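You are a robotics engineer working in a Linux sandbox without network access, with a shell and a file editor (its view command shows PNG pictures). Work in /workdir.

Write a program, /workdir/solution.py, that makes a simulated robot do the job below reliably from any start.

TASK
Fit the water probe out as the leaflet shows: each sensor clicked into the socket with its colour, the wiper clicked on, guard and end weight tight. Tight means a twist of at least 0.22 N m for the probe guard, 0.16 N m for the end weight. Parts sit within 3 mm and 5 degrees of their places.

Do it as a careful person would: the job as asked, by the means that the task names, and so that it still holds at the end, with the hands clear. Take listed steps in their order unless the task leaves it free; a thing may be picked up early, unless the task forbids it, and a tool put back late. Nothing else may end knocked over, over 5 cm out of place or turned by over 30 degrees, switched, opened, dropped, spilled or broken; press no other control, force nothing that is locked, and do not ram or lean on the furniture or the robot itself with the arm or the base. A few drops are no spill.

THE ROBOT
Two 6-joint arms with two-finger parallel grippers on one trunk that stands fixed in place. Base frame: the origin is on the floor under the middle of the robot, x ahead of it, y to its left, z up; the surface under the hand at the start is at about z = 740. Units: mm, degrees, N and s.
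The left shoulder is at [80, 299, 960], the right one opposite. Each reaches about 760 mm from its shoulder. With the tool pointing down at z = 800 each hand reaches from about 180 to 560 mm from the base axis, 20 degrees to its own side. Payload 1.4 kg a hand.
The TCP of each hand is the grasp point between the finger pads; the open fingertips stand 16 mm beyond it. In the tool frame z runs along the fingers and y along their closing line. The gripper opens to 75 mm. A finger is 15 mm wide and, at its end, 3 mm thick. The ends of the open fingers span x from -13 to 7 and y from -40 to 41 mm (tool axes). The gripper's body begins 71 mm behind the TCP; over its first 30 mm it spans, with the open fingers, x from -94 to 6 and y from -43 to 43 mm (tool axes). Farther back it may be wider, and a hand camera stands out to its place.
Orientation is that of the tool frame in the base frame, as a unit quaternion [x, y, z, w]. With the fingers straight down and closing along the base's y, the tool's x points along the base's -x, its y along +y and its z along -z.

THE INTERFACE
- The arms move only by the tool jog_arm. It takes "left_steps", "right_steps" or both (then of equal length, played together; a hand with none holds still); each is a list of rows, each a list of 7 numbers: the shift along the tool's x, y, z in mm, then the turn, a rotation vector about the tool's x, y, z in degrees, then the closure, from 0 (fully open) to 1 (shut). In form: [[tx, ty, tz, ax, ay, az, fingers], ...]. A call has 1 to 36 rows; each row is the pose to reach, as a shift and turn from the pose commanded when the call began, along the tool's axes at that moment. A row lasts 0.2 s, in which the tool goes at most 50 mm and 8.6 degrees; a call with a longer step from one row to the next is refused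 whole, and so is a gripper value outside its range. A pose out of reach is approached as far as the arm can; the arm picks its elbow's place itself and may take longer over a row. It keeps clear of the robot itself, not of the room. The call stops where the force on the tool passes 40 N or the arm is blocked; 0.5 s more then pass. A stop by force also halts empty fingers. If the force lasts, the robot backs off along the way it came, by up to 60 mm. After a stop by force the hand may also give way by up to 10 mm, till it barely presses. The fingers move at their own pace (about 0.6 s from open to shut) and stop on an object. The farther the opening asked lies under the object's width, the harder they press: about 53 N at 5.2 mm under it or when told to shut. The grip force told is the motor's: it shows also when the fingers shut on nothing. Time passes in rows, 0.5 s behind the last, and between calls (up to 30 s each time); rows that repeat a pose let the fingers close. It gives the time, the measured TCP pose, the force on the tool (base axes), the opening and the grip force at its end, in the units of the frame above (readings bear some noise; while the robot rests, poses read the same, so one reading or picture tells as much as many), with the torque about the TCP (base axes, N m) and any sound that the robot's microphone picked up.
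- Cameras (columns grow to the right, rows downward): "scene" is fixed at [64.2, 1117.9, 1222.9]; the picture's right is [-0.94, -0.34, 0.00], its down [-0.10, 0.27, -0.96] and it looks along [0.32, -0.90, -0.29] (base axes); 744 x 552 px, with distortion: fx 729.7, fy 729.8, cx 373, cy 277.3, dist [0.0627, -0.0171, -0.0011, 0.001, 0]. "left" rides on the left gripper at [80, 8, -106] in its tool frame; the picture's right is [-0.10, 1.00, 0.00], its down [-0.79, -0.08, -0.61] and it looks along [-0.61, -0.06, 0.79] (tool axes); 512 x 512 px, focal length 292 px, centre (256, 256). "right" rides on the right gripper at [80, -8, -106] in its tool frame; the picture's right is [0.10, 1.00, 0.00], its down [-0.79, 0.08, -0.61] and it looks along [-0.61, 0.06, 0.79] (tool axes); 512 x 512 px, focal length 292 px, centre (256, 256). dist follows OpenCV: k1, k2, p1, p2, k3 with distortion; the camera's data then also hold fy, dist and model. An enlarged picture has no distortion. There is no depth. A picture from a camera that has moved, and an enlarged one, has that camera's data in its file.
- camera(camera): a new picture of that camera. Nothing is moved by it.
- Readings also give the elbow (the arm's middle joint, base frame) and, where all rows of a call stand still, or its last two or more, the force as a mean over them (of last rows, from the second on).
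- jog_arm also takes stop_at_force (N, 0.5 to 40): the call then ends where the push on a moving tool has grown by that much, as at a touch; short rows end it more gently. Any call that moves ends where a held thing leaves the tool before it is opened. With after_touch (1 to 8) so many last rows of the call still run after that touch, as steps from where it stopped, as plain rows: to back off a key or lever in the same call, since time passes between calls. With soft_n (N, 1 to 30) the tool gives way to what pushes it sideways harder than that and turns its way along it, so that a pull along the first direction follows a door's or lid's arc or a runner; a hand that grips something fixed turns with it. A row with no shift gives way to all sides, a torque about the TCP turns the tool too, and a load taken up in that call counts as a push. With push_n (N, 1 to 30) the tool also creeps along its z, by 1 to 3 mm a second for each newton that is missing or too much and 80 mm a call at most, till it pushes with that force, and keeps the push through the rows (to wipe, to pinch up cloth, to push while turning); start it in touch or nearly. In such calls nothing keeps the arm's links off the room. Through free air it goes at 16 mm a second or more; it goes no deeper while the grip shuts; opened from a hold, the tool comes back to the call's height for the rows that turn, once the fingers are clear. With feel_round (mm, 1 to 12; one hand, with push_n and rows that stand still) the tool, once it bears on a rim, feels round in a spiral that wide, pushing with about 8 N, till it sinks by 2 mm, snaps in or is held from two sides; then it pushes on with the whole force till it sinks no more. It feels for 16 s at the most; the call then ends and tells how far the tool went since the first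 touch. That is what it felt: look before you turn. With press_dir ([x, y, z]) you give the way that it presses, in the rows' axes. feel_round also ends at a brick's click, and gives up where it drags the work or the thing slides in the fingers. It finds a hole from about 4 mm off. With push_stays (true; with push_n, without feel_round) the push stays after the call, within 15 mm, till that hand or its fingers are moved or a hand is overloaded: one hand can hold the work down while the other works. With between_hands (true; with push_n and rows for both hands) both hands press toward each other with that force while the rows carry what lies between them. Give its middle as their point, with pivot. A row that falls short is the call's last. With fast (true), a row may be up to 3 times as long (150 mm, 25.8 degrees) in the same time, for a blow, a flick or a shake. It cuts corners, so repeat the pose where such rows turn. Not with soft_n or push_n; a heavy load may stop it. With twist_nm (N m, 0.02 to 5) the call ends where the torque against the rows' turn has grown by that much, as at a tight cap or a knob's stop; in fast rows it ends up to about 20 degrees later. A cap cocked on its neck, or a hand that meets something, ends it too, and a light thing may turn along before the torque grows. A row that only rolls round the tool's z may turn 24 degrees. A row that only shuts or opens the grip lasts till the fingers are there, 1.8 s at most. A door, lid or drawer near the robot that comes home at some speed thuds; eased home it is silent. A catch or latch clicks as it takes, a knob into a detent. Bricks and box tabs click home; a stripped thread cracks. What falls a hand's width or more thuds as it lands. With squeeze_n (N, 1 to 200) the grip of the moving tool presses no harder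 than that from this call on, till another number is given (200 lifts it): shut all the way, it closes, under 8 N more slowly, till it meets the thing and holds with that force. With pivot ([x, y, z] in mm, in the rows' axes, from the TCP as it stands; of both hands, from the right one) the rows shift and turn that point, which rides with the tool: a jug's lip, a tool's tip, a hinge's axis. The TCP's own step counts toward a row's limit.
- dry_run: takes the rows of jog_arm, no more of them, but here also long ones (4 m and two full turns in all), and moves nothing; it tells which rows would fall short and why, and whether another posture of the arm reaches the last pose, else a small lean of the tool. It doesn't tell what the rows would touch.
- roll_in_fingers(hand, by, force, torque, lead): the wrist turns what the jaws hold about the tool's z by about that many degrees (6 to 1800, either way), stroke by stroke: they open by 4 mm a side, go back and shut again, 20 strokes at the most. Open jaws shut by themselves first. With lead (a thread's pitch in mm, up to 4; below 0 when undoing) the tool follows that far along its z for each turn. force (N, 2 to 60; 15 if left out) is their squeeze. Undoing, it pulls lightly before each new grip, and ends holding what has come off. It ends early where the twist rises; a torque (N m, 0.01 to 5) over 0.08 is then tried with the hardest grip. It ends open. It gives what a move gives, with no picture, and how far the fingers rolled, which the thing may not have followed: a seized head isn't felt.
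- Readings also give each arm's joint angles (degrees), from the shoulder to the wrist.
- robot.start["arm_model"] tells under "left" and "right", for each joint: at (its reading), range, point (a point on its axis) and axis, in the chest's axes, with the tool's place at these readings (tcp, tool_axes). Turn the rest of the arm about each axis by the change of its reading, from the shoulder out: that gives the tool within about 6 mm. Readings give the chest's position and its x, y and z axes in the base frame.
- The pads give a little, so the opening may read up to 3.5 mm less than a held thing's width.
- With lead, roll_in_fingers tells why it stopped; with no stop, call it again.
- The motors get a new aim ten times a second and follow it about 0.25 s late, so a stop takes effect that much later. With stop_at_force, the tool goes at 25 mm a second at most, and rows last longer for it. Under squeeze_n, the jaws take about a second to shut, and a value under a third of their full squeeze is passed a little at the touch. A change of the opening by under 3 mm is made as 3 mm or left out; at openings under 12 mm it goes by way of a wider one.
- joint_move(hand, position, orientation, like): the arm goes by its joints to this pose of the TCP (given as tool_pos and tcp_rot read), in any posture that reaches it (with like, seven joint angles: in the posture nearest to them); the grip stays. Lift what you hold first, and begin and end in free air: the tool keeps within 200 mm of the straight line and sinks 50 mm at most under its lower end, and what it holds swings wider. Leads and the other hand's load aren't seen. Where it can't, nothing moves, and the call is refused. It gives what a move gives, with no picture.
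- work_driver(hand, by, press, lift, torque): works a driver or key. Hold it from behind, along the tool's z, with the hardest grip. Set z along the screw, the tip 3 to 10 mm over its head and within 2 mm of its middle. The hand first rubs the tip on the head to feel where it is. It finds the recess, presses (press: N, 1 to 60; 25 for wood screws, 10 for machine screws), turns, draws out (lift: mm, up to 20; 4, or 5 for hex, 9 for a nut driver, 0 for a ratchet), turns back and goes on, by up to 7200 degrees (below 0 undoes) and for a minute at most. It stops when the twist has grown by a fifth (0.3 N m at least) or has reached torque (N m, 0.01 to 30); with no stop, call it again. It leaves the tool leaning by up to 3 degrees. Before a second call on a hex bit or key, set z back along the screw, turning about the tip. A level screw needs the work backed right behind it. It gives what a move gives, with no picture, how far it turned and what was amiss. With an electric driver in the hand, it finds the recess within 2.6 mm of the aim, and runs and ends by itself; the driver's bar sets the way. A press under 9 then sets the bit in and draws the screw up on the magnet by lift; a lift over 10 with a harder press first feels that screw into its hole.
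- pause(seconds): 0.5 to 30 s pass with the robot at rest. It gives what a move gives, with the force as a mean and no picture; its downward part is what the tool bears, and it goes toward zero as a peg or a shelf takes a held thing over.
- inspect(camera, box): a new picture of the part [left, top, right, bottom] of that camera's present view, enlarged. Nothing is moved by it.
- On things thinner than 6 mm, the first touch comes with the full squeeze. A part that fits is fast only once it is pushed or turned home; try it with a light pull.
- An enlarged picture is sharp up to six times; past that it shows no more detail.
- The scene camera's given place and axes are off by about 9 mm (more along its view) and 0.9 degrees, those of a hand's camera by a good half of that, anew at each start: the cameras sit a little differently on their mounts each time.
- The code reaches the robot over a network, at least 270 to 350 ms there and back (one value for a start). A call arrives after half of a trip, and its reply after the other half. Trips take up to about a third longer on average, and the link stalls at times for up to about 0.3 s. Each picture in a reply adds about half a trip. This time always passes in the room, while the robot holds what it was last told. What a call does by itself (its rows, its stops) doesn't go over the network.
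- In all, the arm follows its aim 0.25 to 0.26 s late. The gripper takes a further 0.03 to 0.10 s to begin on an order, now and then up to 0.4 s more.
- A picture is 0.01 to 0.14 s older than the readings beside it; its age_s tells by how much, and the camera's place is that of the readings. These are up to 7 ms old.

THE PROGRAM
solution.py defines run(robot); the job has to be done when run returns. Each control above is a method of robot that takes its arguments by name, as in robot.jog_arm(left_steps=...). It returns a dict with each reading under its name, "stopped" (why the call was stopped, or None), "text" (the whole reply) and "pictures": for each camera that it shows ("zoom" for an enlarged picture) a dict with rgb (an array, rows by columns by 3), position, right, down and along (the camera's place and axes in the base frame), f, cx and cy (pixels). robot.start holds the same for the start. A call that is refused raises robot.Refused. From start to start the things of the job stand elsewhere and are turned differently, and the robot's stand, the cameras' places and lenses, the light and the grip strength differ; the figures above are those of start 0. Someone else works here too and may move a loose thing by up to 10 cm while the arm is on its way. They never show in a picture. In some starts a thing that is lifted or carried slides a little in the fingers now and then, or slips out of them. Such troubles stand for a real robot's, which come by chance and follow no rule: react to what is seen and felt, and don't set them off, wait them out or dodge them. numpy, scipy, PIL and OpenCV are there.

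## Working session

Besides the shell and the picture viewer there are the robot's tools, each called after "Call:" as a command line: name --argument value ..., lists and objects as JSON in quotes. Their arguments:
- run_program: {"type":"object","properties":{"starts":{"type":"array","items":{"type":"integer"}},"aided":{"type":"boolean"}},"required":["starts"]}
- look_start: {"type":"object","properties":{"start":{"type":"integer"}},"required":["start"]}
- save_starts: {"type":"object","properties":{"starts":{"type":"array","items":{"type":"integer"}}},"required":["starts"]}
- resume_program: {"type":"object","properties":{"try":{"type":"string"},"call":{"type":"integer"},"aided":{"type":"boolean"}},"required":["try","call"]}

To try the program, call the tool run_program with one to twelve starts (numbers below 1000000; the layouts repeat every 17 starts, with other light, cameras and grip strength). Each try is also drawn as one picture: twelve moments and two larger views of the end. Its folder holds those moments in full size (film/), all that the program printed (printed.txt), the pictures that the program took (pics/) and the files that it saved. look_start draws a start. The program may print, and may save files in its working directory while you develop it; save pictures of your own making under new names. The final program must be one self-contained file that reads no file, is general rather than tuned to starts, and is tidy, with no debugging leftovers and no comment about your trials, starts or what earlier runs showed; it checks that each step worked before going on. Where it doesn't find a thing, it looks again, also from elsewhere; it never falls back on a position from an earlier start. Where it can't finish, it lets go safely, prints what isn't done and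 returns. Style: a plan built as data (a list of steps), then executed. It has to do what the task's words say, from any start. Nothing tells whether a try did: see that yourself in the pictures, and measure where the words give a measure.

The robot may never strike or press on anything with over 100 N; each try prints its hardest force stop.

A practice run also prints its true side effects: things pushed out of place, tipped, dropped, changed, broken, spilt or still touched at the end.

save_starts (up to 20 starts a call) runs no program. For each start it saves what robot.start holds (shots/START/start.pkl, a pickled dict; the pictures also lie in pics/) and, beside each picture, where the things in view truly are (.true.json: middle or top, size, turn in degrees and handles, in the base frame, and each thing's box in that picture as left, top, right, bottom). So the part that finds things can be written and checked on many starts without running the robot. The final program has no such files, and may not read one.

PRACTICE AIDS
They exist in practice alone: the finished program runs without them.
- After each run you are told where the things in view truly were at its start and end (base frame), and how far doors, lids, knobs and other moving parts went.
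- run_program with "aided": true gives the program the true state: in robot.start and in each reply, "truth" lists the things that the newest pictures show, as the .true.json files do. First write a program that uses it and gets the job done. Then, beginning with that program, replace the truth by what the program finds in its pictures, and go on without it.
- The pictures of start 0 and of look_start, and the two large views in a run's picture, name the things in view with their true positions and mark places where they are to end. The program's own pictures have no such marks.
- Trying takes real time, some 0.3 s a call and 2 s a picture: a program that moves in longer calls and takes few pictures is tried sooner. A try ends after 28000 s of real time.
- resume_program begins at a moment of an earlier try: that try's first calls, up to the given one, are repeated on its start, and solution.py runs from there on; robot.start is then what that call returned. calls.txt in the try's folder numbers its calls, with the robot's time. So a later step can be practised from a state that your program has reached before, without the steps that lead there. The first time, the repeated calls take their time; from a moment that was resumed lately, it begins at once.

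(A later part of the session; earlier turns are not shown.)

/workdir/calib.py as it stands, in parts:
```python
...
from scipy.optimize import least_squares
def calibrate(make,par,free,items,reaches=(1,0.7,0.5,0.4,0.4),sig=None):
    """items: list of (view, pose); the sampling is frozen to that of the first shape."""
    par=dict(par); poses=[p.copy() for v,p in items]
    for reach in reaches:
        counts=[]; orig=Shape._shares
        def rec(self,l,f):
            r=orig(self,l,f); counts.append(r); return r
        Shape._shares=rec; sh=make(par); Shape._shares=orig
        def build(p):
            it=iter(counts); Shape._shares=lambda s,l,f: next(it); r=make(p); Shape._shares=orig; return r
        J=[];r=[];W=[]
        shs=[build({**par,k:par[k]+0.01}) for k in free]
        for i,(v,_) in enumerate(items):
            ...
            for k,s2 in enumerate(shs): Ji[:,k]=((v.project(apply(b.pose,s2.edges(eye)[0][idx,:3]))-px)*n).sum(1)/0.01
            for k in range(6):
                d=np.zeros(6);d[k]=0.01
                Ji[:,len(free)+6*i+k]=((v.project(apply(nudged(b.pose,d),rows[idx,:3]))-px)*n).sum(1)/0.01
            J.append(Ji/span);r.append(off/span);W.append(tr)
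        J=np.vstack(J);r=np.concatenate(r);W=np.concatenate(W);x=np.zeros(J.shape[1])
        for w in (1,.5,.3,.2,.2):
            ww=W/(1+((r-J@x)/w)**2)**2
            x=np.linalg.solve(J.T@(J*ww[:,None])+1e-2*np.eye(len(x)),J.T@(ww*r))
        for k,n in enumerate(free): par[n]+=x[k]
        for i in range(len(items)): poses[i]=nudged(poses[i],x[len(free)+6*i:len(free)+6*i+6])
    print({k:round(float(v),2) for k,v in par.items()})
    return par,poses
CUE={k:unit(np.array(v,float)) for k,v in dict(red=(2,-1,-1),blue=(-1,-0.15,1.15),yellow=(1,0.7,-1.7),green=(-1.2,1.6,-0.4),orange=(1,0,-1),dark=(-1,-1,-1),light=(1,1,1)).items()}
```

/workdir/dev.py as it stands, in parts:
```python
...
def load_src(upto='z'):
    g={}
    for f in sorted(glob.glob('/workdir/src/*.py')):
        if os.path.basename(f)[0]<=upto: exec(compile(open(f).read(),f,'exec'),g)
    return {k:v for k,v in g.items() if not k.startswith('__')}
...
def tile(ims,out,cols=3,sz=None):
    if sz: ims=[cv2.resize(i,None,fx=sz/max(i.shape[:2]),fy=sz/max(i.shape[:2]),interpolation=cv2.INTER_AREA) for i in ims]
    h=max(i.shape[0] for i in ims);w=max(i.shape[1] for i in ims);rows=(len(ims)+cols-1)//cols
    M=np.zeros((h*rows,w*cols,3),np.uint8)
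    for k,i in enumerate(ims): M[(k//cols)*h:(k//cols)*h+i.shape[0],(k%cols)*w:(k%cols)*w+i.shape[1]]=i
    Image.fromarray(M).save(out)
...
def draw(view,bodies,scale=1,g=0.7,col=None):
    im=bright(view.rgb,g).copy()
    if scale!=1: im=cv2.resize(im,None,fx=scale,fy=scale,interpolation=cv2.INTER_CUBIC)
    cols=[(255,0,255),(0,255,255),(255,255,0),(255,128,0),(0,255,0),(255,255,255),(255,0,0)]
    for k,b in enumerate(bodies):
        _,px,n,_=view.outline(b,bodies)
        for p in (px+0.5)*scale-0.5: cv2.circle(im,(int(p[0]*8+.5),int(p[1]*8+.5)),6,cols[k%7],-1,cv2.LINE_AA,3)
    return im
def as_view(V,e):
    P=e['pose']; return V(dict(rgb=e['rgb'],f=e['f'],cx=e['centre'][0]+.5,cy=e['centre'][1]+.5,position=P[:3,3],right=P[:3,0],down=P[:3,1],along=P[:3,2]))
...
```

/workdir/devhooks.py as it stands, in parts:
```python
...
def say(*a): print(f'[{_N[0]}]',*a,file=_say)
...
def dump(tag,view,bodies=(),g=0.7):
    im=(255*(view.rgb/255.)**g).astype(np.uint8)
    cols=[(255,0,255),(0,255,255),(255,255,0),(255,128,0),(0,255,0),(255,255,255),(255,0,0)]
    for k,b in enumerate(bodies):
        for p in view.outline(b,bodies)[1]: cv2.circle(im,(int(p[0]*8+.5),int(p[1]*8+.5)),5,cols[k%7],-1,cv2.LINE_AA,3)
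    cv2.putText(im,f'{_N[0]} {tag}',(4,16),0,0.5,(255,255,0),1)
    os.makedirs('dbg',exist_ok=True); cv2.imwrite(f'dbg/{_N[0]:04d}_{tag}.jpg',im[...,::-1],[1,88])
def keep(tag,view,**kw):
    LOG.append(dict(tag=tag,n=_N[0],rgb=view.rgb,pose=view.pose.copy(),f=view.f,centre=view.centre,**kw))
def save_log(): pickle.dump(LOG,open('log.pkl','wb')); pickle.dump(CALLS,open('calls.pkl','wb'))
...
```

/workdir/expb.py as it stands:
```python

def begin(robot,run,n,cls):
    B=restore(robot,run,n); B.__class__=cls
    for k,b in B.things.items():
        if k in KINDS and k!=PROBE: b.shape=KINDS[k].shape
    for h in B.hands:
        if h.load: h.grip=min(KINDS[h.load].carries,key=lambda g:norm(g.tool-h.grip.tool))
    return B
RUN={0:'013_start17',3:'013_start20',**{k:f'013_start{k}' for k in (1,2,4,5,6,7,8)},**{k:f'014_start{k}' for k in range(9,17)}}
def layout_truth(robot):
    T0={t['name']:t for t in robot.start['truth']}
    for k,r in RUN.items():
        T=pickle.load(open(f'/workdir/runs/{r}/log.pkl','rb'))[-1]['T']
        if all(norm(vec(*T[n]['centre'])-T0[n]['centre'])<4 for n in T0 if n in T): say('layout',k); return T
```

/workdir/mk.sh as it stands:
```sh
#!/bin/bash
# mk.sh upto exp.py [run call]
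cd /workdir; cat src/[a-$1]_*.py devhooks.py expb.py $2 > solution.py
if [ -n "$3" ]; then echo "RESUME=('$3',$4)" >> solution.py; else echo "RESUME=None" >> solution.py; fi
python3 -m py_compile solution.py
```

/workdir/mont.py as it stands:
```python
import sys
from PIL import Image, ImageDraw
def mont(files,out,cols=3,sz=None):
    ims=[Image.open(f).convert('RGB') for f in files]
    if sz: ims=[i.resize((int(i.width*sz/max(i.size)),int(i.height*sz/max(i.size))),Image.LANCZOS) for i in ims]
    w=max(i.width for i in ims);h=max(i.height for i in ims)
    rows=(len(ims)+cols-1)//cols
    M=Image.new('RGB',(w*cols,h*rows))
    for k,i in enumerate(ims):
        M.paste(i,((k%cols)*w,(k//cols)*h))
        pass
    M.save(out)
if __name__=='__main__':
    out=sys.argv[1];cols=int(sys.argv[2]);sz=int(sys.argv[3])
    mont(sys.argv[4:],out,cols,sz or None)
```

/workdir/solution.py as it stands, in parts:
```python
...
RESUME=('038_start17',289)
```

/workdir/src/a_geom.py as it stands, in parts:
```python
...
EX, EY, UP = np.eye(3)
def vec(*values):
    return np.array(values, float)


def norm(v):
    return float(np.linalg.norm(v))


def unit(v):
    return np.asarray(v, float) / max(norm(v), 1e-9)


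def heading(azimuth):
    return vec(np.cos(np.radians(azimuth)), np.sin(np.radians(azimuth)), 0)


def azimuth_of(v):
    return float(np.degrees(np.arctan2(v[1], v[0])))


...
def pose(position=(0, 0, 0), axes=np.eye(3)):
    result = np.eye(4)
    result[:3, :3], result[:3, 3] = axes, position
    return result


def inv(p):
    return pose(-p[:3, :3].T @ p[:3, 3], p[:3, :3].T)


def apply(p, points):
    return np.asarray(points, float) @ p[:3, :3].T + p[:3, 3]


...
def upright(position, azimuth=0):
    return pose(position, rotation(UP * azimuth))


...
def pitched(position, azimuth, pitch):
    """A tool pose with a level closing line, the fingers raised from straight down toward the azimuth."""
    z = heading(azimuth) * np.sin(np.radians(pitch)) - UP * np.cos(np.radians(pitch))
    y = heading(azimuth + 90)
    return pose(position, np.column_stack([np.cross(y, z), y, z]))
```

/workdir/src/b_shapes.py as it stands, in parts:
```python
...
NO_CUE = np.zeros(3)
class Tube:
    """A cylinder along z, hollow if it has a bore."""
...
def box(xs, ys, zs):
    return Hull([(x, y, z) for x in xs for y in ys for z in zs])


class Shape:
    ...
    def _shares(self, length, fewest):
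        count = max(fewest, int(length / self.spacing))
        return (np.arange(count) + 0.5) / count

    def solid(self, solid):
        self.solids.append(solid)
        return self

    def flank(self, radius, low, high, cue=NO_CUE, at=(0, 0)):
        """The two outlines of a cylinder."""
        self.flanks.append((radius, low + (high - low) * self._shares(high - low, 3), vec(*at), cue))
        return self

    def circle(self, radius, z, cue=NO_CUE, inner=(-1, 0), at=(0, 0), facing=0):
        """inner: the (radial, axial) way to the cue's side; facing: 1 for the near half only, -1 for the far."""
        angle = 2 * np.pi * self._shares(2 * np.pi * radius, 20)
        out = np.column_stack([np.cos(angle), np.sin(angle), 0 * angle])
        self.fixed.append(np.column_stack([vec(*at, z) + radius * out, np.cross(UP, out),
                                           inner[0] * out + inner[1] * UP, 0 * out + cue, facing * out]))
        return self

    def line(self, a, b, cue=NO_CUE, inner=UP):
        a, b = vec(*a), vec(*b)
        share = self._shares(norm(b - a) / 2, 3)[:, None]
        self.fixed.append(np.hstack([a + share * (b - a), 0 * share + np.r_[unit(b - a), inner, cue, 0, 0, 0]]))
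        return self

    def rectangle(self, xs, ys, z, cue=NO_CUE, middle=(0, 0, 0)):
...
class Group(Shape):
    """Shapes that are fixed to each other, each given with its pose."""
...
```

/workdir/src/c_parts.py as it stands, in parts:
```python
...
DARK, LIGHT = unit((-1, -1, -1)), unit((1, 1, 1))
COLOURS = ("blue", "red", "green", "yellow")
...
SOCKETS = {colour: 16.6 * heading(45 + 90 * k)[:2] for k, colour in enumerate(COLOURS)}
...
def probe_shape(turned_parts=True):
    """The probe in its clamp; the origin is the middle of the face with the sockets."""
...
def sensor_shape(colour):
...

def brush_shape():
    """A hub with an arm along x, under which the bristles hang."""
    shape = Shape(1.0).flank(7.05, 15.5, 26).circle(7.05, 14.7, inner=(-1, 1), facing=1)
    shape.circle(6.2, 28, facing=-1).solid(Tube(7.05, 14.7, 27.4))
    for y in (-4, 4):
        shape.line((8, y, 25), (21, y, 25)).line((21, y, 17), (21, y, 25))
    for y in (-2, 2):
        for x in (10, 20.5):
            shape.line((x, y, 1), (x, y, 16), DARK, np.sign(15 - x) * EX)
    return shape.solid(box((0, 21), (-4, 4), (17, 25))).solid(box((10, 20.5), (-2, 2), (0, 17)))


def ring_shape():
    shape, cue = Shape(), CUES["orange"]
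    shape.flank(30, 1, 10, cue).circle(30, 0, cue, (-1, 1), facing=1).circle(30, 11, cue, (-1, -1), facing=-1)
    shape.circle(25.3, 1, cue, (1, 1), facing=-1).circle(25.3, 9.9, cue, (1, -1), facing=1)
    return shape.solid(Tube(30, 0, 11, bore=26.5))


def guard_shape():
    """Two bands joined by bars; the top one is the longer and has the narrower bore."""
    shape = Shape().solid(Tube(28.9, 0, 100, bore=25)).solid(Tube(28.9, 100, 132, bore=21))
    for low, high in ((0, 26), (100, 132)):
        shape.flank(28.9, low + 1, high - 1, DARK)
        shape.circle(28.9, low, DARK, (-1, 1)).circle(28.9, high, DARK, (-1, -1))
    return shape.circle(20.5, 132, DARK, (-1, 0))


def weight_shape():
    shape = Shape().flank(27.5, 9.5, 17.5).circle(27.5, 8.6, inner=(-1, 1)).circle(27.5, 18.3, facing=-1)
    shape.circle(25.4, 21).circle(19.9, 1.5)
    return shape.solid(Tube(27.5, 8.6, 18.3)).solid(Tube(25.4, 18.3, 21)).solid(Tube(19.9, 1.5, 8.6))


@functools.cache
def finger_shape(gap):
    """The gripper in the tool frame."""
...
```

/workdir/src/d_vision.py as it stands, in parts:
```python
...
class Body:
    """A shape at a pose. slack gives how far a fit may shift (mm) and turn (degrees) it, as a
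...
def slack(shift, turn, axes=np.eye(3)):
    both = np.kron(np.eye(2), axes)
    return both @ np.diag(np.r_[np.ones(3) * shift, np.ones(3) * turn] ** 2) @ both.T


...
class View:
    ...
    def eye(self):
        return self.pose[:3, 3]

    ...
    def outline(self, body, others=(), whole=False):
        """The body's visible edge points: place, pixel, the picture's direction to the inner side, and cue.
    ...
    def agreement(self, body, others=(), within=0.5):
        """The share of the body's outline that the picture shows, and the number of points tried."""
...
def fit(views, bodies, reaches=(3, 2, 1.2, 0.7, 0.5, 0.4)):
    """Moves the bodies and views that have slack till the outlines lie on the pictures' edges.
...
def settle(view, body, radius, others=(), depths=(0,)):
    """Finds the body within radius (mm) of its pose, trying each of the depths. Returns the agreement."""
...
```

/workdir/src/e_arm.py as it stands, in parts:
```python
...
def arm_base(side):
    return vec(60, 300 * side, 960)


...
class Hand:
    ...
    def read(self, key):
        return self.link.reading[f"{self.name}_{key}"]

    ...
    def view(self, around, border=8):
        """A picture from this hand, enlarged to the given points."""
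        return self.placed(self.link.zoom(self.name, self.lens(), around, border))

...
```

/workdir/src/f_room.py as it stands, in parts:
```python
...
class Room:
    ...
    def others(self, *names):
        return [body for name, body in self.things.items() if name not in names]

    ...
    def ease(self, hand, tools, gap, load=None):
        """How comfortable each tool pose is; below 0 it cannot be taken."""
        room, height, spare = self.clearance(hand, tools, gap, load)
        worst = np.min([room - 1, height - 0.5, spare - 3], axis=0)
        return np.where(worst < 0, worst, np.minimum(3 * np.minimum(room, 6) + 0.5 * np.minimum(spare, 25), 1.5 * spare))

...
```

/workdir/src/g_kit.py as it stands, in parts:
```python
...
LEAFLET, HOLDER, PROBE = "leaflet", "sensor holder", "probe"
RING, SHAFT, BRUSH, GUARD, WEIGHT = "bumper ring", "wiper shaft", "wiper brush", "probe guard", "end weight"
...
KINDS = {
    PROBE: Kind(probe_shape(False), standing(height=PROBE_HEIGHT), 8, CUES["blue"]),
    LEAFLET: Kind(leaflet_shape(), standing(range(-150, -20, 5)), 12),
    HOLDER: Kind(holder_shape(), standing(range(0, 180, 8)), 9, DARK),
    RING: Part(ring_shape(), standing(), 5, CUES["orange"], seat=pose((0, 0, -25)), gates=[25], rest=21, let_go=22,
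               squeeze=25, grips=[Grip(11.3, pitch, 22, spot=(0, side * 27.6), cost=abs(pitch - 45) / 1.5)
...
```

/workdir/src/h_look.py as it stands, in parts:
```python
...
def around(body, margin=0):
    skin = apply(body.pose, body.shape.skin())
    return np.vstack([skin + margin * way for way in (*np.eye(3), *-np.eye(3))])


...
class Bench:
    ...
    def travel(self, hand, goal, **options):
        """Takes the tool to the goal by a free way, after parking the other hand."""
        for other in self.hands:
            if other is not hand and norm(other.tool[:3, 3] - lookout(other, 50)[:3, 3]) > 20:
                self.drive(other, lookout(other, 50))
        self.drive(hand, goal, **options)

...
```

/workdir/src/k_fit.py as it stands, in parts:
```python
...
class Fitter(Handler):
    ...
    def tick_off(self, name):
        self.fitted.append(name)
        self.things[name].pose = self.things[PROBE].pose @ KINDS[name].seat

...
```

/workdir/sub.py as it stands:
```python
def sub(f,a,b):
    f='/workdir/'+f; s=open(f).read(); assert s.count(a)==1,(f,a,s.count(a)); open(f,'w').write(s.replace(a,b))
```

View /tmp/o.png

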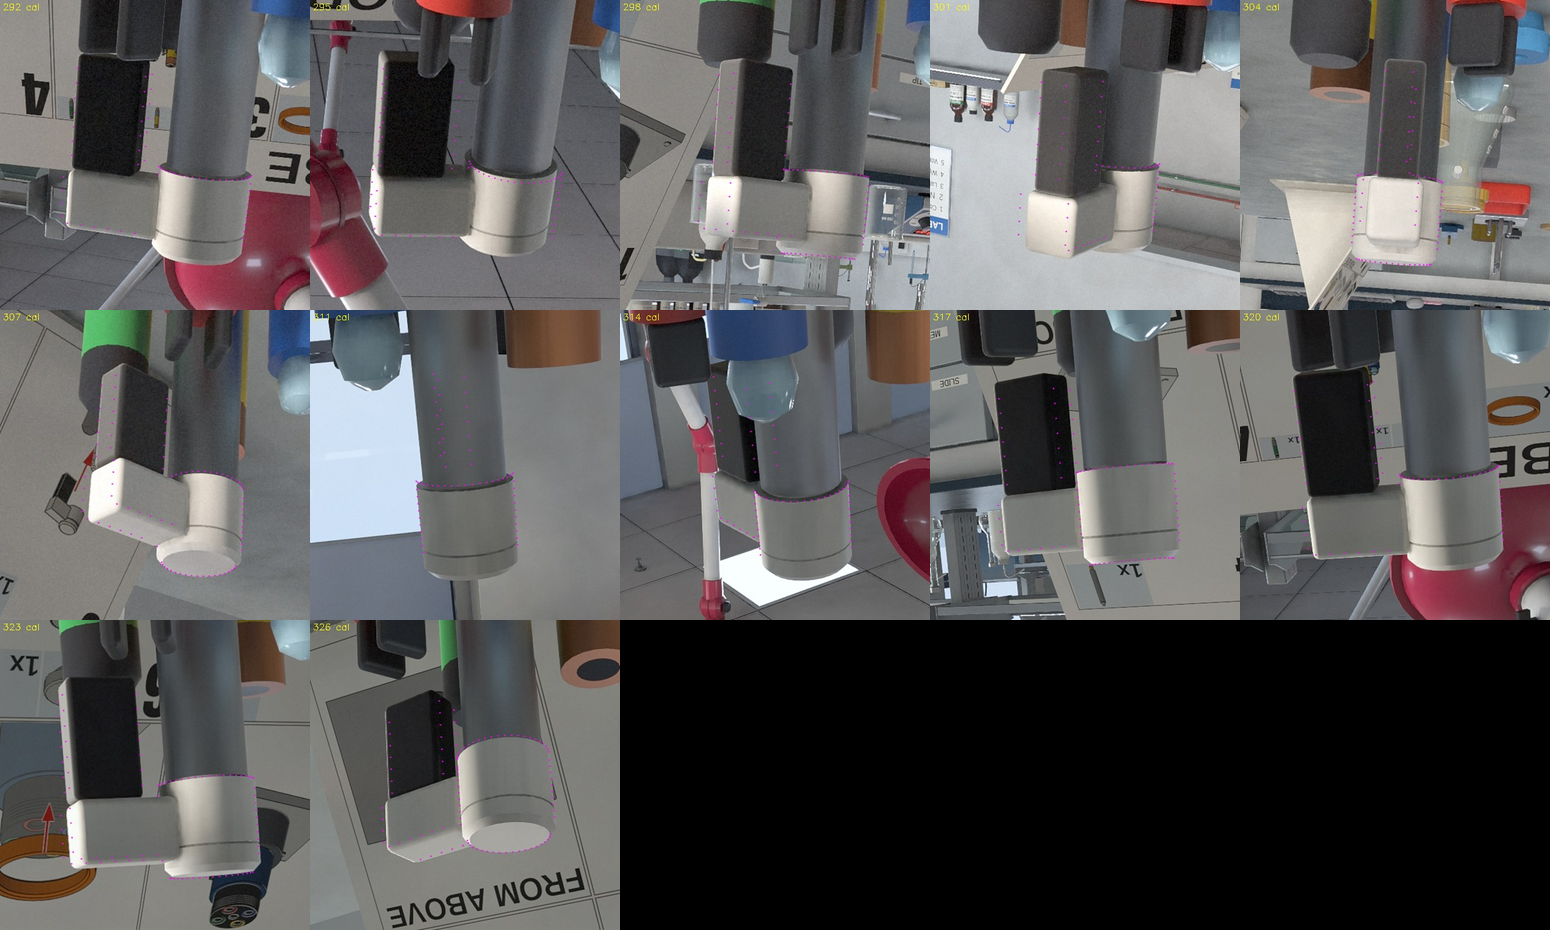

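```bash
cd /workdir && python3 - <<'E'
from sub import sub
sub('src/b_shapes.py','''    def line(self, a, b, cue=NO_CUE, inner=UP):
        a, b = vec(*a), vec(*b)
        share = self._shares(norm(b - a) / 2, 3)[:, None]
        self.fixed.append(np.hstack([a + share * (b - a), 0 * share + np.r_[unit(b - a), inner, cue, 0, 0, 0]]))
        return self
''','''    def line(self, a, b, cue=NO_CUE, inner=UP, facing=(0, 0, 0)):
        a, b = vec(*a), vec(*b)
        share = self._shares(norm(b - a) / 2, 3)[:, None]
        self.fixed.append(np.hstack([a + share * (b - a), 0 * share + np.r_[unit(b - a), inner, cue, facing]]))
        return self

    def cushion(self, xs, ys, zs, cue=NO_CUE, joined=()):
        """A block with rounded edges, which show only in its outline. joined are the (axis, end) of its faces
        that lie against something else."""
        spans, ways = np.array([xs, ys, zs], float), np.eye(3)
        for k, first, second in itertools.product(range(3), (0, 1), (0, 1)):
            faces = ((k + 1) % 3, first), ((k + 2) % 3, second)
            if not set(faces) & set(joined):
                corner = sum(spans[axis, end] * ways[axis] for axis, end in faces)
                inward = [(1 - 2 * end) * ways[axis] for axis, end in faces]
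                for facing in inward:
                    self.line(*(corner + z * ways[k] for z in spans[k] + (0.8, -0.8)), cue, sum(inward), facing)
        return self.solid(box(xs, ys, zs))
''')
s=open('calib.py').read()
s=s.replace("def calibrate(make,par,free,items,reaches=(1,0.7,0.5,0.4,0.4),sig=None):","def calibrate(make,par,free,items,reaches=(1,0.7,0.5,0.4,0.4),sig=(10,10)):")
s=s.replace("    for reach in reaches:\n","    moved=np.zeros(len(free)+6*len(items)); pr=np.r_[np.full(len(free),1e-2),np.tile(np.repeat([1/sig[0]**2,1/sig[1]**2],3),len(items))]\n    for reach in reaches:\n",1)
s=s.replace("x=np.linalg.solve(J.T@(J*ww[:,None])+1e-2*np.eye(len(x)),J.T@(ww*r))","x=np.linalg.solve(J.T@(J*ww[:,None])+np.diag(pr),J.T@(ww*r)-pr*moved)")
s=s.replace("        for k,n in enumerate(free): par[n]+=x[k]\n","        moved+=x\n        for k,n in enumerate(free): par[n]+=x[k]\n")
s=s.replace("    return par,poses","    print('moved rms',np.sqrt((moved[len(free):].reshape(-1,6)**2).mean(0)))\n    return par,poses")
open('calib.py','w').write(s)
E
cat > cal_brush.py <<'E'
from calib import *
L=[e for e in pickle.load(open('runs/039_start17/log.pkl','rb')) if e['tag']=='cal']
def make(p):
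    s=Shape(0.7).flank(p['r'],15.5,26).circle(p['r'],p['z0'],inner=(-1,1),facing=1).circle(p['r'],p['zg'],DARK,(0,1),facing=1)
    s.circle(p['rt'],p['zt'],facing=-1).solid(Tube(p['r']-.02,p['z0'],p['zt']-1)).solid(Tube(p['rt']-.02,20,p['zt']))
    s.cushion((6,p['ax']),(-p['ay'],p['ay']),(p['az0'],p['az1']),joined=[(0,0)])
    return s.cushion((p['bx0'],p['bx1']),(-p['by'],p['by']),(p['bz0'],p['az0']),DARK,joined=[(2,1)])
par=dict(r=7.0,z0=14.7,zg=24.5,rt=6.1,zt=27.7,ax=21,ay=3.5,az0=16.5,az1=24.7,bx0=10.3,bx1=20.5,by=2.7,bz0=0)
items=[]
for e in L:
    v=as_view(View,e); at=e['probe']@upright((0,0,67.3),178)
    v.blockers=[Body(sensor_shape(c),e['probe']@pose((*SOCKETS[c],-12))) for c in COLOURS]+[Body(Shape().solid(Tube(5.4,0,93)),e['probe']@pose((0,0,-12)))]
    items.append((v,at))
par,poses=calibrate(make,par,list(par),items,reaches=(1.2,1,0.7,0.5,0.4,0.3,0.3),sig=(0.5,0.5))
sh=make(par); print([round(v.agreement(Body(sh,p),within=.3)[0],2) for (v,_),p in zip(items,poses)])
tile([draw(v,[Body(sh,p)]) for (v,_),p in zip(items,poses)][1:12:2],'/tmp/o.png',3,420)
E
python3 cal_brush.py
```

```text
{'r': 7.01, 'z0': 14.92, 'zg': 23.99, 'rt': 6.11, 'zt': 27.95, 'ax': 20.47, 'ay': 3.43, 'az0': 16.92, 'az1': 25.9, 'bx0': 10.63, 'bx1': 20.14, 'by': 2.7, 'bz0': 0.13}
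moved rms [0.15 0.2  0.29 0.07 0.06 0.06]
[0.99, 0.91, 0.97, 0.97, 0.9, 0.96, 0.95, 0.97, 1.0, 0.97, 0.88, 0.95]
```

View /tmp/o.png

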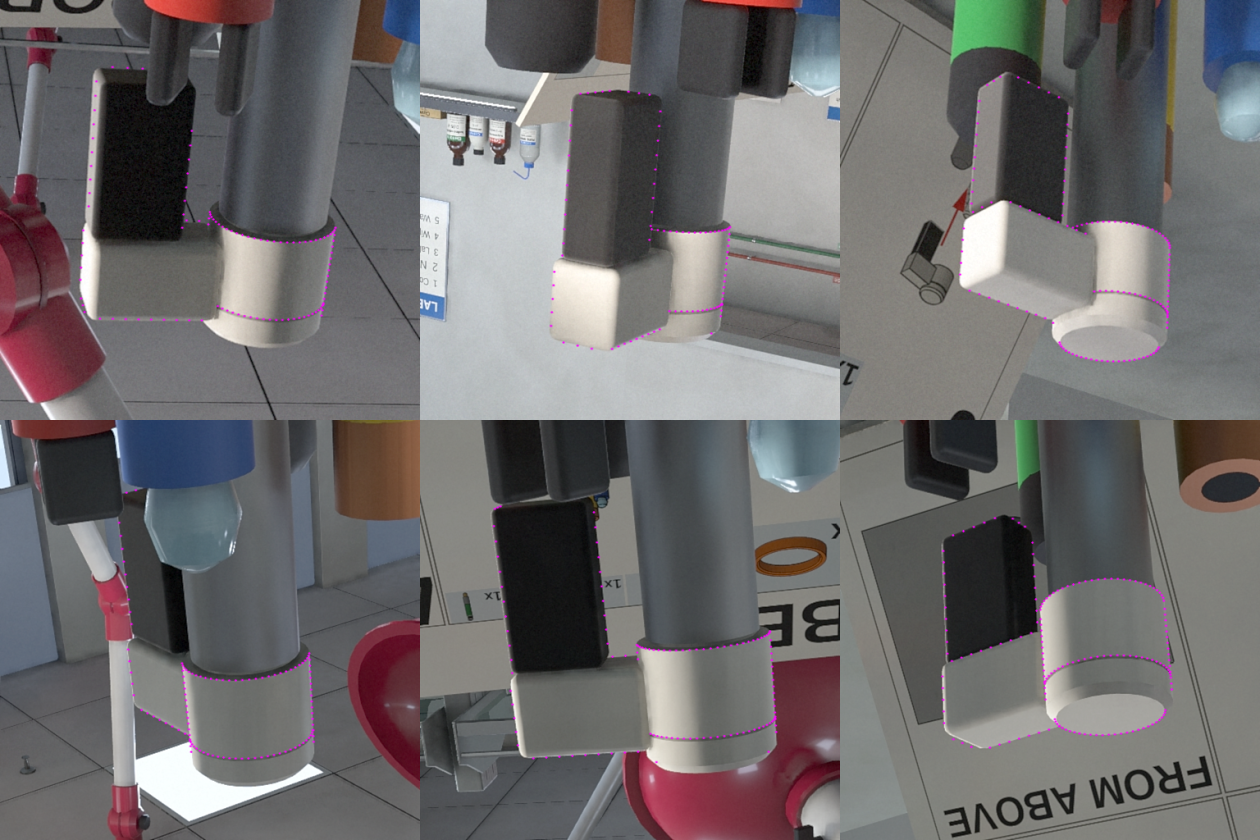

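```bash
cd /workdir && python3 - <<'E'
s=open('src/c_parts.py').read()
a=s.index('def brush_shape'); b=s.index('def ring_shape')
s=s[:a]+'''def brush_shape():
    """A hub with an arm along x, under which the bristles hang."""
    shape = Shape(0.7).flank(7, 15.5, 26).circle(7, 14.92, inner=(-1, 1), facing=1).circle(7, 24, DARK, (0, 1), facing=1)
    shape.circle(6.11, 27.95, facing=-1).solid(Tube(6.98, 14.92, 27)).solid(Tube(6.09, 27, 27.95))
    shape.cushion((6, 20.47), (-3.43, 3.43), (16.92, 25.9), joined=[(0, 0)])
    return shape.cushion((10.63, 20.14), (-2.7, 2.7), (0.13, 16.92), joined=[(2, 1)])


'''+s[b:]
open('src/c_parts.py','w').write(s)
E
cat > exp22.py <<'E'
def run(robot):
    try:
        B=begin(robot,*RESUME,Fitter); B.link.reading=robot.start
        for h in B.hands: h.aim=h.tool
        if robot.start['t']>800: B.tick_off(WEIGHT)
        P=B.things[PROBE].pose; name=B.fitted[-1]; mid=apply(P,(0,0,118)); fitted=B.fitted; 
        for h in B.hands[::-1]:
            for turn,pitch,back,up in ((-30,75,45,-10),(0,60,45,20),(25,45,40,30),(0,30,20,60),(-10,90,50,-60)):
                az=azimuth_of(mid-arm_base(h.side))+turn
                T=pitched(mid+up*UP-back*heading(az),az,pitch)
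                if B.room.ease(h,[T],75)[0]<10: continue
                h.closure=0; B.travel(h,T)
                seen=Body(probe_shape(),P,slack(5,.4)); v=h.view(around(Body(KINDS[PROBE].shape,P),3)); v.blockers+=B.room.others(PROBE)
                sc=settle(v,seen,5); say(sc,(seen.pose-P)[:3,3]); seen=seen.pose
                bs=[Body(KINDS[n].shape,seen@KINDS[n].seat) for n in fitted[7:]]
                z=h.view(around(bs[-1],3))
                keep('cal',z,probe=seen,score=sc); dump('cal',z,bs)
    except Exception: say(traceback.format_exc()[-700:])
    save_log()
E
./mk.sh l exp22.py 038_start17 429
```

```text
(no output)
```

Call:
resume_program --try "038_start17" --call 429 --aided true

```text
start 17: the program ran to its end; ended at 632 s after 3 calls; force stops 3, the hardest at 63 N; side effects: none; picture: runs/040_start17/film.png
truly, at the start (base frame, mm): bumper ring middle [564.0, 150.0, 745.0], turned 98.0 degrees; green oxygen sensor middle [425.0, 318.0, 783.0], turned -117.0 degrees; blue acidity sensor middle [409.0, 286.0, 783.0], turned -117.0 degrees; yellow turbidity sensor middle [392.0, 254.0, 783.0], turned -117.0 degrees; red conductivity sensor middle [376.0, 222.0, 783.0], turned -117.0 degrees; wiper shaft middle [360.0, 190.0, 795.0], turned -117.0 degrees; wiper brush middle [338.0, 148.0, 780.0], turned -117.0 degrees; probe guard middle [498.0, -343.0, 769.0], turned -101.0 degrees; end weight middle [432.0, -19.0, 750.0], turned 49.0 degrees; sensor holder middle [382.0, 234.0, 765.0], turned -117.0 degrees; funnel lid middle [535.0, 505.0, 753.0], turned -90.0 degrees; silicone bung middle [470.0, 565.0, 753.0], turned -90.0 degrees
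truly, at the end (base frame, mm): bumper ring middle [510.0, 10.0, 830.0], turned 84.0 degrees; green oxygen sensor middle [522.0, -2.0, 877.0], turned -150.0 degrees; blue acidity sensor middle [498.0, 22.0, 878.0], turned -169.0 degrees; yellow turbidity sensor middle [522.0, 22.0, 877.0], turned -151.0 degrees; red conductivity sensor middle [498.0, -2.0, 877.0], turned -68.0 degrees; wiper shaft middle [510.0, 10.0, 889.0], turned -167.0 degrees; wiper brush middle [510.0, 3.0, 931.0], turned -92.0 degrees; probe guard middle [506.0, -295.0, 769.0], turned 93.0 degrees; end weight middle [431.0, 6.0, 750.0], turned 5.0 degrees; sensor holder middle [383.0, 234.0, 765.0], turned -117.0 degrees; probe leaflet middle [806.0, -15.0, 873.0], turned -101.0 degrees; silicone bung middle [470.0, 565.0, 753.0], turned -90.0 degrees
```

Call:
resume_program --try "038_start17" --call 521 --aided true

```text
start 17: the program ran to its end; ended at 767 s after 3 calls; force stops 0; side effects: none; picture: runs/041_start17/film.png
truly, at the start (base frame, mm): bumper ring middle [564.0, 150.0, 745.0], turned 98.0 degrees; green oxygen sensor middle [425.0, 318.0, 783.0], turned -117.0 degrees; blue acidity sensor middle [409.0, 286.0, 783.0], turned -117.0 degrees; yellow turbidity sensor middle [392.0, 254.0, 783.0], turned -117.0 degrees; red conductivity sensor middle [376.0, 222.0, 783.0], turned -117.0 degrees; wiper shaft middle [360.0, 190.0, 795.0], turned -117.0 degrees; wiper brush middle [338.0, 148.0, 780.0], turned -117.0 degrees; probe guard middle [498.0, -343.0, 769.0], turned -101.0 degrees; end weight middle [432.0, -19.0, 750.0], turned 49.0 degrees; sensor holder middle [382.0, 234.0, 765.0], turned -117.0 degrees; funnel lid middle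 [535.0, 505.0, 753.0], turned -90.0 degrees; silicone bung middle [470.0, 565.0, 753.0], turned -90.0 degrees
truly, at the end (base frame, mm): bumper ring middle [510.0, 10.0, 830.0], turned 84.0 degrees; green oxygen sensor middle [522.0, -2.0, 877.0], turned -150.0 degrees; blue acidity sensor middle [498.0, 22.0, 878.0], turned -169.0 degrees; yellow turbidity sensor middle [522.0, 22.0, 877.0], turned -151.0 degrees; red conductivity sensor middle [498.0, -2.0, 877.0], turned -68.0 degrees; wiper shaft middle [510.0, 10.0, 889.0], turned -167.0 degrees; wiper brush middle [510.0, 3.0, 931.0], turned -92.0 degrees; probe guard middle [506.0, -295.0, 769.0], turned 93.0 degrees; end weight middle [431.0, 6.0, 750.0], turned 5.0 degrees; sensor holder middle [383.0, 234.0, 765.0], turned -117.0 degrees; probe leaflet middle [806.0, -15.0, 873.0], turned -101.0 degrees; silicone bung middle [470.0, 565.0, 753.0], turned -90.0 degrees
```

```bash
cd /workdir && python3 mont.py /tmp/o.png 3 512 runs/038_start17/dbg/{0355_gauge,0428_gauge,0340_load,0451_gauge,0518_gauge,0441_load}*
```

```text
(no output)
```

View /tmp/o.png

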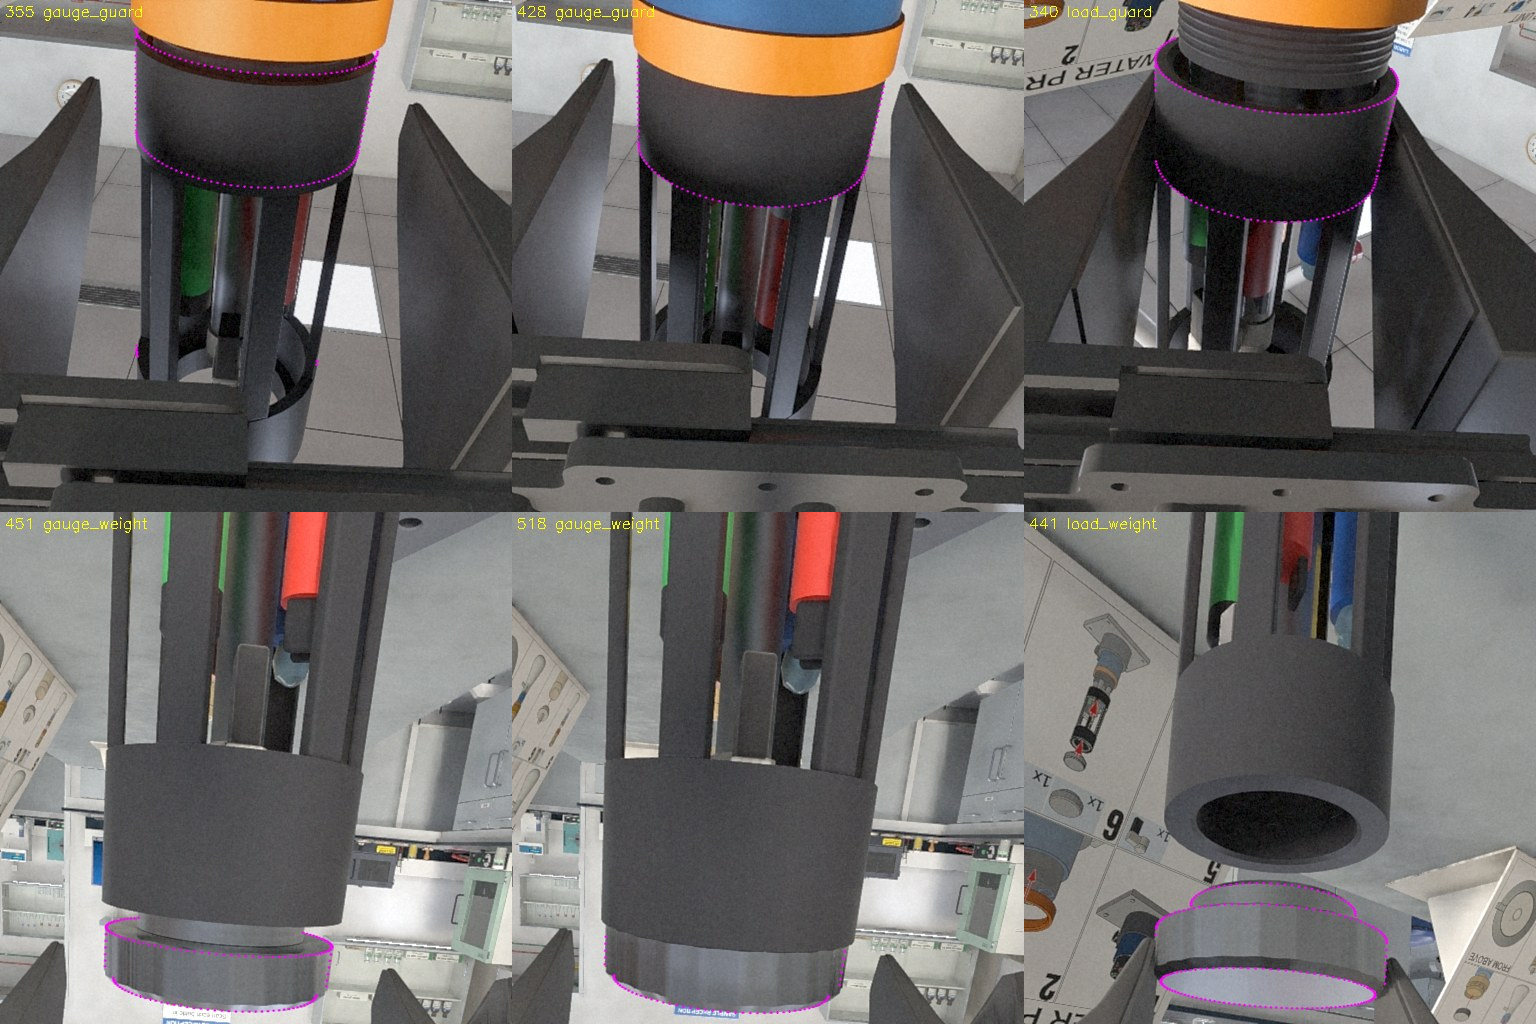

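```bash
cd /workdir && cat >> dev.py <<'E'
def notes(run,V,*tags):
    out=[]
    for e in pickle.load(open(f'/workdir/runs/{run}/log.pkl','rb')):
        if 'jpg' in e and (not tags or e['tag'] in tags):
            e['rgb']=cv2.imdecode(e['jpg'],1)[...,::-1]; e['view']=as_view(V,e); out.append(e)
    return out
E
cat > cal_w.py <<'E'
from calib import *
N=notes('038_start17',View)
print([(t['name'],t['size']) for t in N[-1]['T'].values()])
P={e['n']:e for e in N if e['tag']=='probe'}
def hgt(es,name):
    ys=np.array([e['T'][name]['yaw'] for e in es]); d=np.r_[0,np.cumsum((-np.diff(ys)+20)%360-20)]; return (d[-1]-d)/180
G=[e for e in N if e['tag']=='gauge' and e['name']=='probe guard']; W=[e for e in N if e['tag']=='gauge' and e['name']=='end weight']
hg,hw=hgt(G,'probe guard'),hgt(W,'end weight'); print(hg,hw)
def mg(p):
    s=Shape().solid(Tube(p['r']-.05,0,100,bore=25)).solid(Tube(p['r']-.05,100,131.5,bore=21))
    s.flank(p['r'],1,25,DARK).flank(p['r'],101,131,DARK).circle(p['r'],p['z0']).circle(p['r'],p['z1']).circle(p['r'],p['z2']).circle(p['r'],p['z3'])
    return s.circle(p['b'],132)
items=[]
for e,h in zip(G,hg):
    v=e['view']; pr=P[e['n']]['poses'][0]; v.blockers=[Body(finger_shape(75),e['tool']),Body(ring_shape(),pr@pose((0,0,-25)))]
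    items.append((v,pr@pose((0,0,-14+h))))
par=dict(r=28.9,z0=0,z1=26,z2=100,z3=132,b=20.5)
par,poses=calibrate(mg,par,['r','z0','z1'],items,reaches=(1,.7,.5,.4,.4),sig=(.3,.3))
items=[]
for e in N:
    if e['tag']=='probe' and 'probe guard' in e['fitted']:
        v=e['view']; v.blockers=[Body(finger_shape(round(e['gap'])),e['tool']),Body(weight_shape(),e['poses'][1])]; items.append((v,e['poses'][0]@pose((0,0,-14))))
par,gp=calibrate(mg,par,['z2','z3','b'],items,reaches=(1,.7,.5,.4,.4),sig=(2,.4))
gp=dict(zip([e['n'] for e in N if e['tag']=='probe' and 'probe guard' in e['fitted']],gp))
def mw(p):
    s=Shape().flank(p['r'],9.5,17.5).circle(p['r'],p['z0'],inner=(-1,1)).circle(p['r'],p['z1'],facing=-1).circle(p['rt'],p['zt']).circle(p['rb'],p['zb']).flank(p['rb'],2,7)
    return s.solid(Tube(p['r']-.03,p['z0'],p['z1'])).solid(Tube(p['rt']-.03,p['z1'],p['zt'])).solid(Tube(p['rb']-.03,p['zb'],p['z0']))
items=[]
for e,h in zip(W,hw):
    v=e['view']; v.blockers=[Body(finger_shape(75),e['tool']),Body(mg(par),gp[e['n']])]; items.append((v,gp[e['n']]@pose((0,0,124+h))))
wp=dict(r=27.9,z0=8.1,z1=18.3,rt=25.6,zt=21,rb=19.9,zb=1)
wp,wposes=calibrate(mw,wp,['r','z0','z1','rt','zt','rb'],items,reaches=(1,.7,.5,.4,.4),sig=(.15,.15))
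it2=[]
for e in N:
    if e['name']=='end weight' and e['tag'] in('look','load'):
        v=e['view']; v.blockers=[Body(finger_shape(round(e['gap'])),e['tool'])]+([Body(mg(par),gp[e['n']])] if e['n'] in gp else []); b=Body(mw(wp),e['poses'][0],slack(3,1)); settle(v,b,3,depths=(0,2)); it2.append((v,b.pose))
wp,w2=calibrate(mw,wp,['z0','z1','rt','zt','rb','zb'],it2,reaches=(1,.7,.5,.4,.4),sig=(3,.5))
tile([draw(v,[Body(mw(wp),p)]) for (v,_),p in list(zip(it2,w2))[:5]+[(items[0],wposes[0])]],'/tmp/o.png',3,420)
E
python3 cal_w.py
```

```text
[('bumper ring', [60.0, 60.0, 11.0]), ('green oxygen sensor', [12.0, 12.0, 78.0]), ('blue acidity sensor', [12.0, 12.0, 78.0]), ('yellow turbidity sensor', [12.0, 12.0, 78.0]), ('red conductivity sensor', [12.0, 12.0, 78.0]), ('wiper shaft', [12.0, 12.0, 102.0]), ('wiper brush', [28.0, 14.0, 28.0]), ('probe guard', [58.0, 58.0, 132.0]), ('end weight', [56.0, 56.0, 21.0]), ('probe leaflet', [420.0, 193.0, 265.0]), ('sensor holder', [230.0, 56.0, 50.0]), ('silicone bung', [42.0, 42.0, 27.0])]
[5.74 5.19 4.64 4.08 3.53 2.97 2.42 1.87 1.31 0.76 0.21 0.  ] [5.75 5.14 4.53 3.93 3.32 2.71 2.1  1.49 0.88 0.27 0.  ]
{'r': 28.84, 'z0': 0.38, 'z1': 26.41, 'z2': 100.0, 'z3': 132.0, 'b': 20.5}
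moved rms [0.09 0.04 0.03 0.02 0.03 0.  ]
{'r': 28.84, 'z0': 0.38, 'z1': 26.41, 'z2': 100.03, 'z3': 131.94, 'b': 21.95}
moved rms [0.28 0.33 0.16 0.08 0.14 0.  ]
{'r': 27.85, 'z0': 8.34, 'z1': 17.33, 'rt': 26.09, 'zt': 20.83, 'rb': 20.47, 'zb': 1.0}
moved rms [0.02 0.01 0.02 0.01 0.   0.  ]
{'r': 27.85, 'z0': 8.24, 'z1': 16.92, 'rt': 25.91, 'zt': 20.91, 'rb': 20.4, 'zb': 1.31}
moved rms [0.65 0.64 0.18 0.05 0.06 0.  ]
```

View /tmp/o.png

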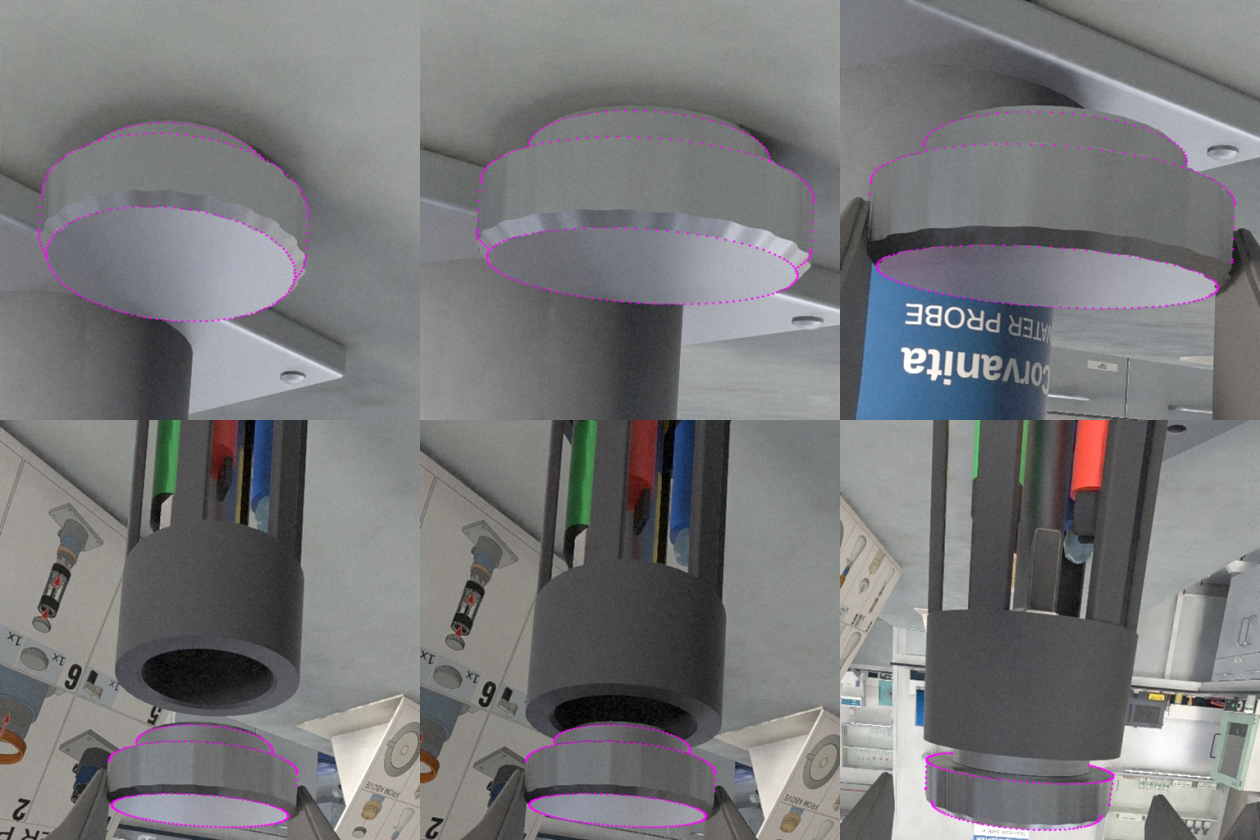

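```bash
cd /workdir && sed -i 's/rb=19.9,zb=1)/rb=20.5,zb=0)/' cal_w.py && python3 cal_w.py | tail -2 && python3 - <<'E'
s=open('src/c_parts.py').read()
a=s.index('def guard_shape'); b=s.index('@functools.cache\ndef finger_shape')
s=s[:a]+'''def guard_shape():
    """Two bands joined by bars; the top one is the longer and has the narrower bore."""
    shape = Shape().solid(Tube(28.87, 0, 100, bore=25)).solid(Tube(28.87, 100, 132, bore=22))
    for low, high in ((0, 26), (100, 132)):
        shape.flank(28.87, low + 1, high - 1).circle(28.87, low, inner=(-1, 1)).circle(28.87, high, inner=(-1, -1))
    return shape.circle(22, 132)


def weight_shape():
    shape = Shape().flank(27.85, 9, 16.5).circle(27.85, 8.25, inner=(-1, 1)).circle(27.85, 17.1, facing=-1)
    shape.circle(25.9, 20.9).flank(20.45, 1, 7).circle(20.45, 0.2)
    return shape.solid(Tube(27.82, 8.25, 17.1)).solid(Tube(25.87, 17.1, 20.9)).solid(Tube(20.42, 0.2, 8.25))


'''+s[b:]
open('src/c_parts.py','w').write(s)
from sub import sub
sub('src/g_kit.py','109.4','110')
E
cat > t_gauge.py <<'E'
from dev import *
globals().update(load_src('l'))
N=notes(sys.argv[1],View)
P={e['n']:e for e in N if e['tag']=='probe'}
for e in N:
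    if e['tag']!='gauge' or e['name'] not in (GUARD,WEIGHT,BRUSH): continue
    p=P[e['n']]; v=e['view']; name=e['name']; part=KINDS[name]
    whole=Group((probe_shape(),pose()),*((KINDS[n].shape,KINDS[n].seat) for n in p['fitted']))
    seen=Body(whole,p['poses'][0],slack(5,.4)); v.blockers=[Body(finger_shape(round(e['gap'])),e['tool'])]
    sc=settle(v,seen,5,[Body(part.shape,p['poses'][1])]); v.blockers.append(seen); seat=seen.pose@part.seat
    trials=[Body(part.shape,seat@pose((0,0,h)),slack((.5,.5,1),(.4,.4,3))) for h in np.arange(0,10,1.5)]
    for t in trials: fit([v],[t],(1,.7,.5,.4))
    ag=[v.agreement(t)[0] for t in trials]; b=trials[np.argmax(ag)]
    print(name,round(sc,2),np.round(ag,2),(inv(seat)@b.pose)[:3,3])
E
python3 t_gauge.py 038_start17
```

```text
{'r': 27.86, 'z0': 8.29, 'z1': 19.07, 'rt': 25.88, 'zt': 20.95, 'rb': 19.09, 'zb': -0.01}
moved rms [0.45 0.3  0.15 0.04 0.04 0.  ]
wiper brush 0.95 [0.92 0.9  0.51 0.67 0.59 0.56 0.58] [0.03 0.13 0.2 ]
probe guard 0.0 [0.73 0.74 0.65 0.78 0.95 0.95 0.5 ] [-0.01 -0.07  6.68]
probe guard 0.96 [0.65 0.69 0.73 0.91 0.91 0.53 0.54] [ 0.13 -0.08  5.72]
probe guard 0.98 [0.65 0.72 0.69 0.93 0.94 0.47 0.49] [-0.09 -0.15  5.1 ]
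probe guard 1.0 [0.7  0.69 0.67 0.91 0.52 0.54 0.47] [-0.1  -0.13  4.51]
probe guard 0.95 [0.64 0.71 0.9  0.9  0.52 0.51 0.55] [-0.1  -0.12  3.93]
probe guard 0.94 [0.76 0.71 0.95 0.95 0.47 0.51 0.51] [-0.12 -0.1   3.39]
probe guard 0.98 [0.62 0.66 0.95 0.5  0.44 0.43 0.44] [ 0.03 -0.14  2.93]
probe guard 0.98 [0.63 0.71 0.93 0.58 0.55 0.54 0.5 ] [ 0.35 -0.04  2.51]
probe guard 1.0 [0.7  0.96 0.95 0.51 0.52 0.51 0.48] [ 0.11 -0.12  1.86]
probe guard 0.97 [0.87 0.87 0.71 0.46 0.49 0.43 0.43] [ 0.15 -0.12  1.33]
probe guard 0.96 [0.84 0.84 0.48 0.47 0.5  0.45 0.46] [ 0.01 -0.1   0.76]
probe guard 0.96 [0.93 0.91 0.47 0.52 0.51 0.5  0.51] [ 0.04 -0.07  0.56]
end weight 0.95 [0.26 0.3  0.4  0.71 0.9  0.4  0.35] [-0.23 -0.03  5.89]
end weight 0.95 [0.2  0.38 0.58 0.94 0.94 0.43 0.39] [-0.36 -0.08  5.2 ]
end weight 0.94 [0.3  0.43 0.72 0.95 0.42 0.39 0.38] [-0.09 -0.04  4.67]
end weight 0.95 [0.29 0.48 0.95 0.94 0.31 0.32 0.31] [-0.07  0.03  4.12]
end weight 0.91 [0.28 0.56 0.94 0.94 0.41 0.34 0.35] [-0.07 -0.07  3.46]
end weight 0.94 [0.35 0.64 0.92 0.4  0.33 0.35 0.34] [-0.21 -0.03  2.78]
end weight 0.92 [0.67 0.98 0.98 0.35 0.36 0.33 0.26] [-0.1  -0.01  2.05]
end weight 0.95 [0.79 0.96 0.38 0.39 0.36 0.33 0.33] [-0.09 -0.07  1.44]
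end weight 0.93 [0.81 0.96 0.38 0.35 0.32 0.32 0.24] [-0.32 -0.01  0.85]
end weight 0.95 [0.97 0.97 0.33 0.33 0.3  0.31 0.25] [-0.16  0.01  0.34]
end weight 0.97 [0.98 0.29 0.34 0.32 0.29 0.3  0.25] [-0.17  0.02 -0.05]
```

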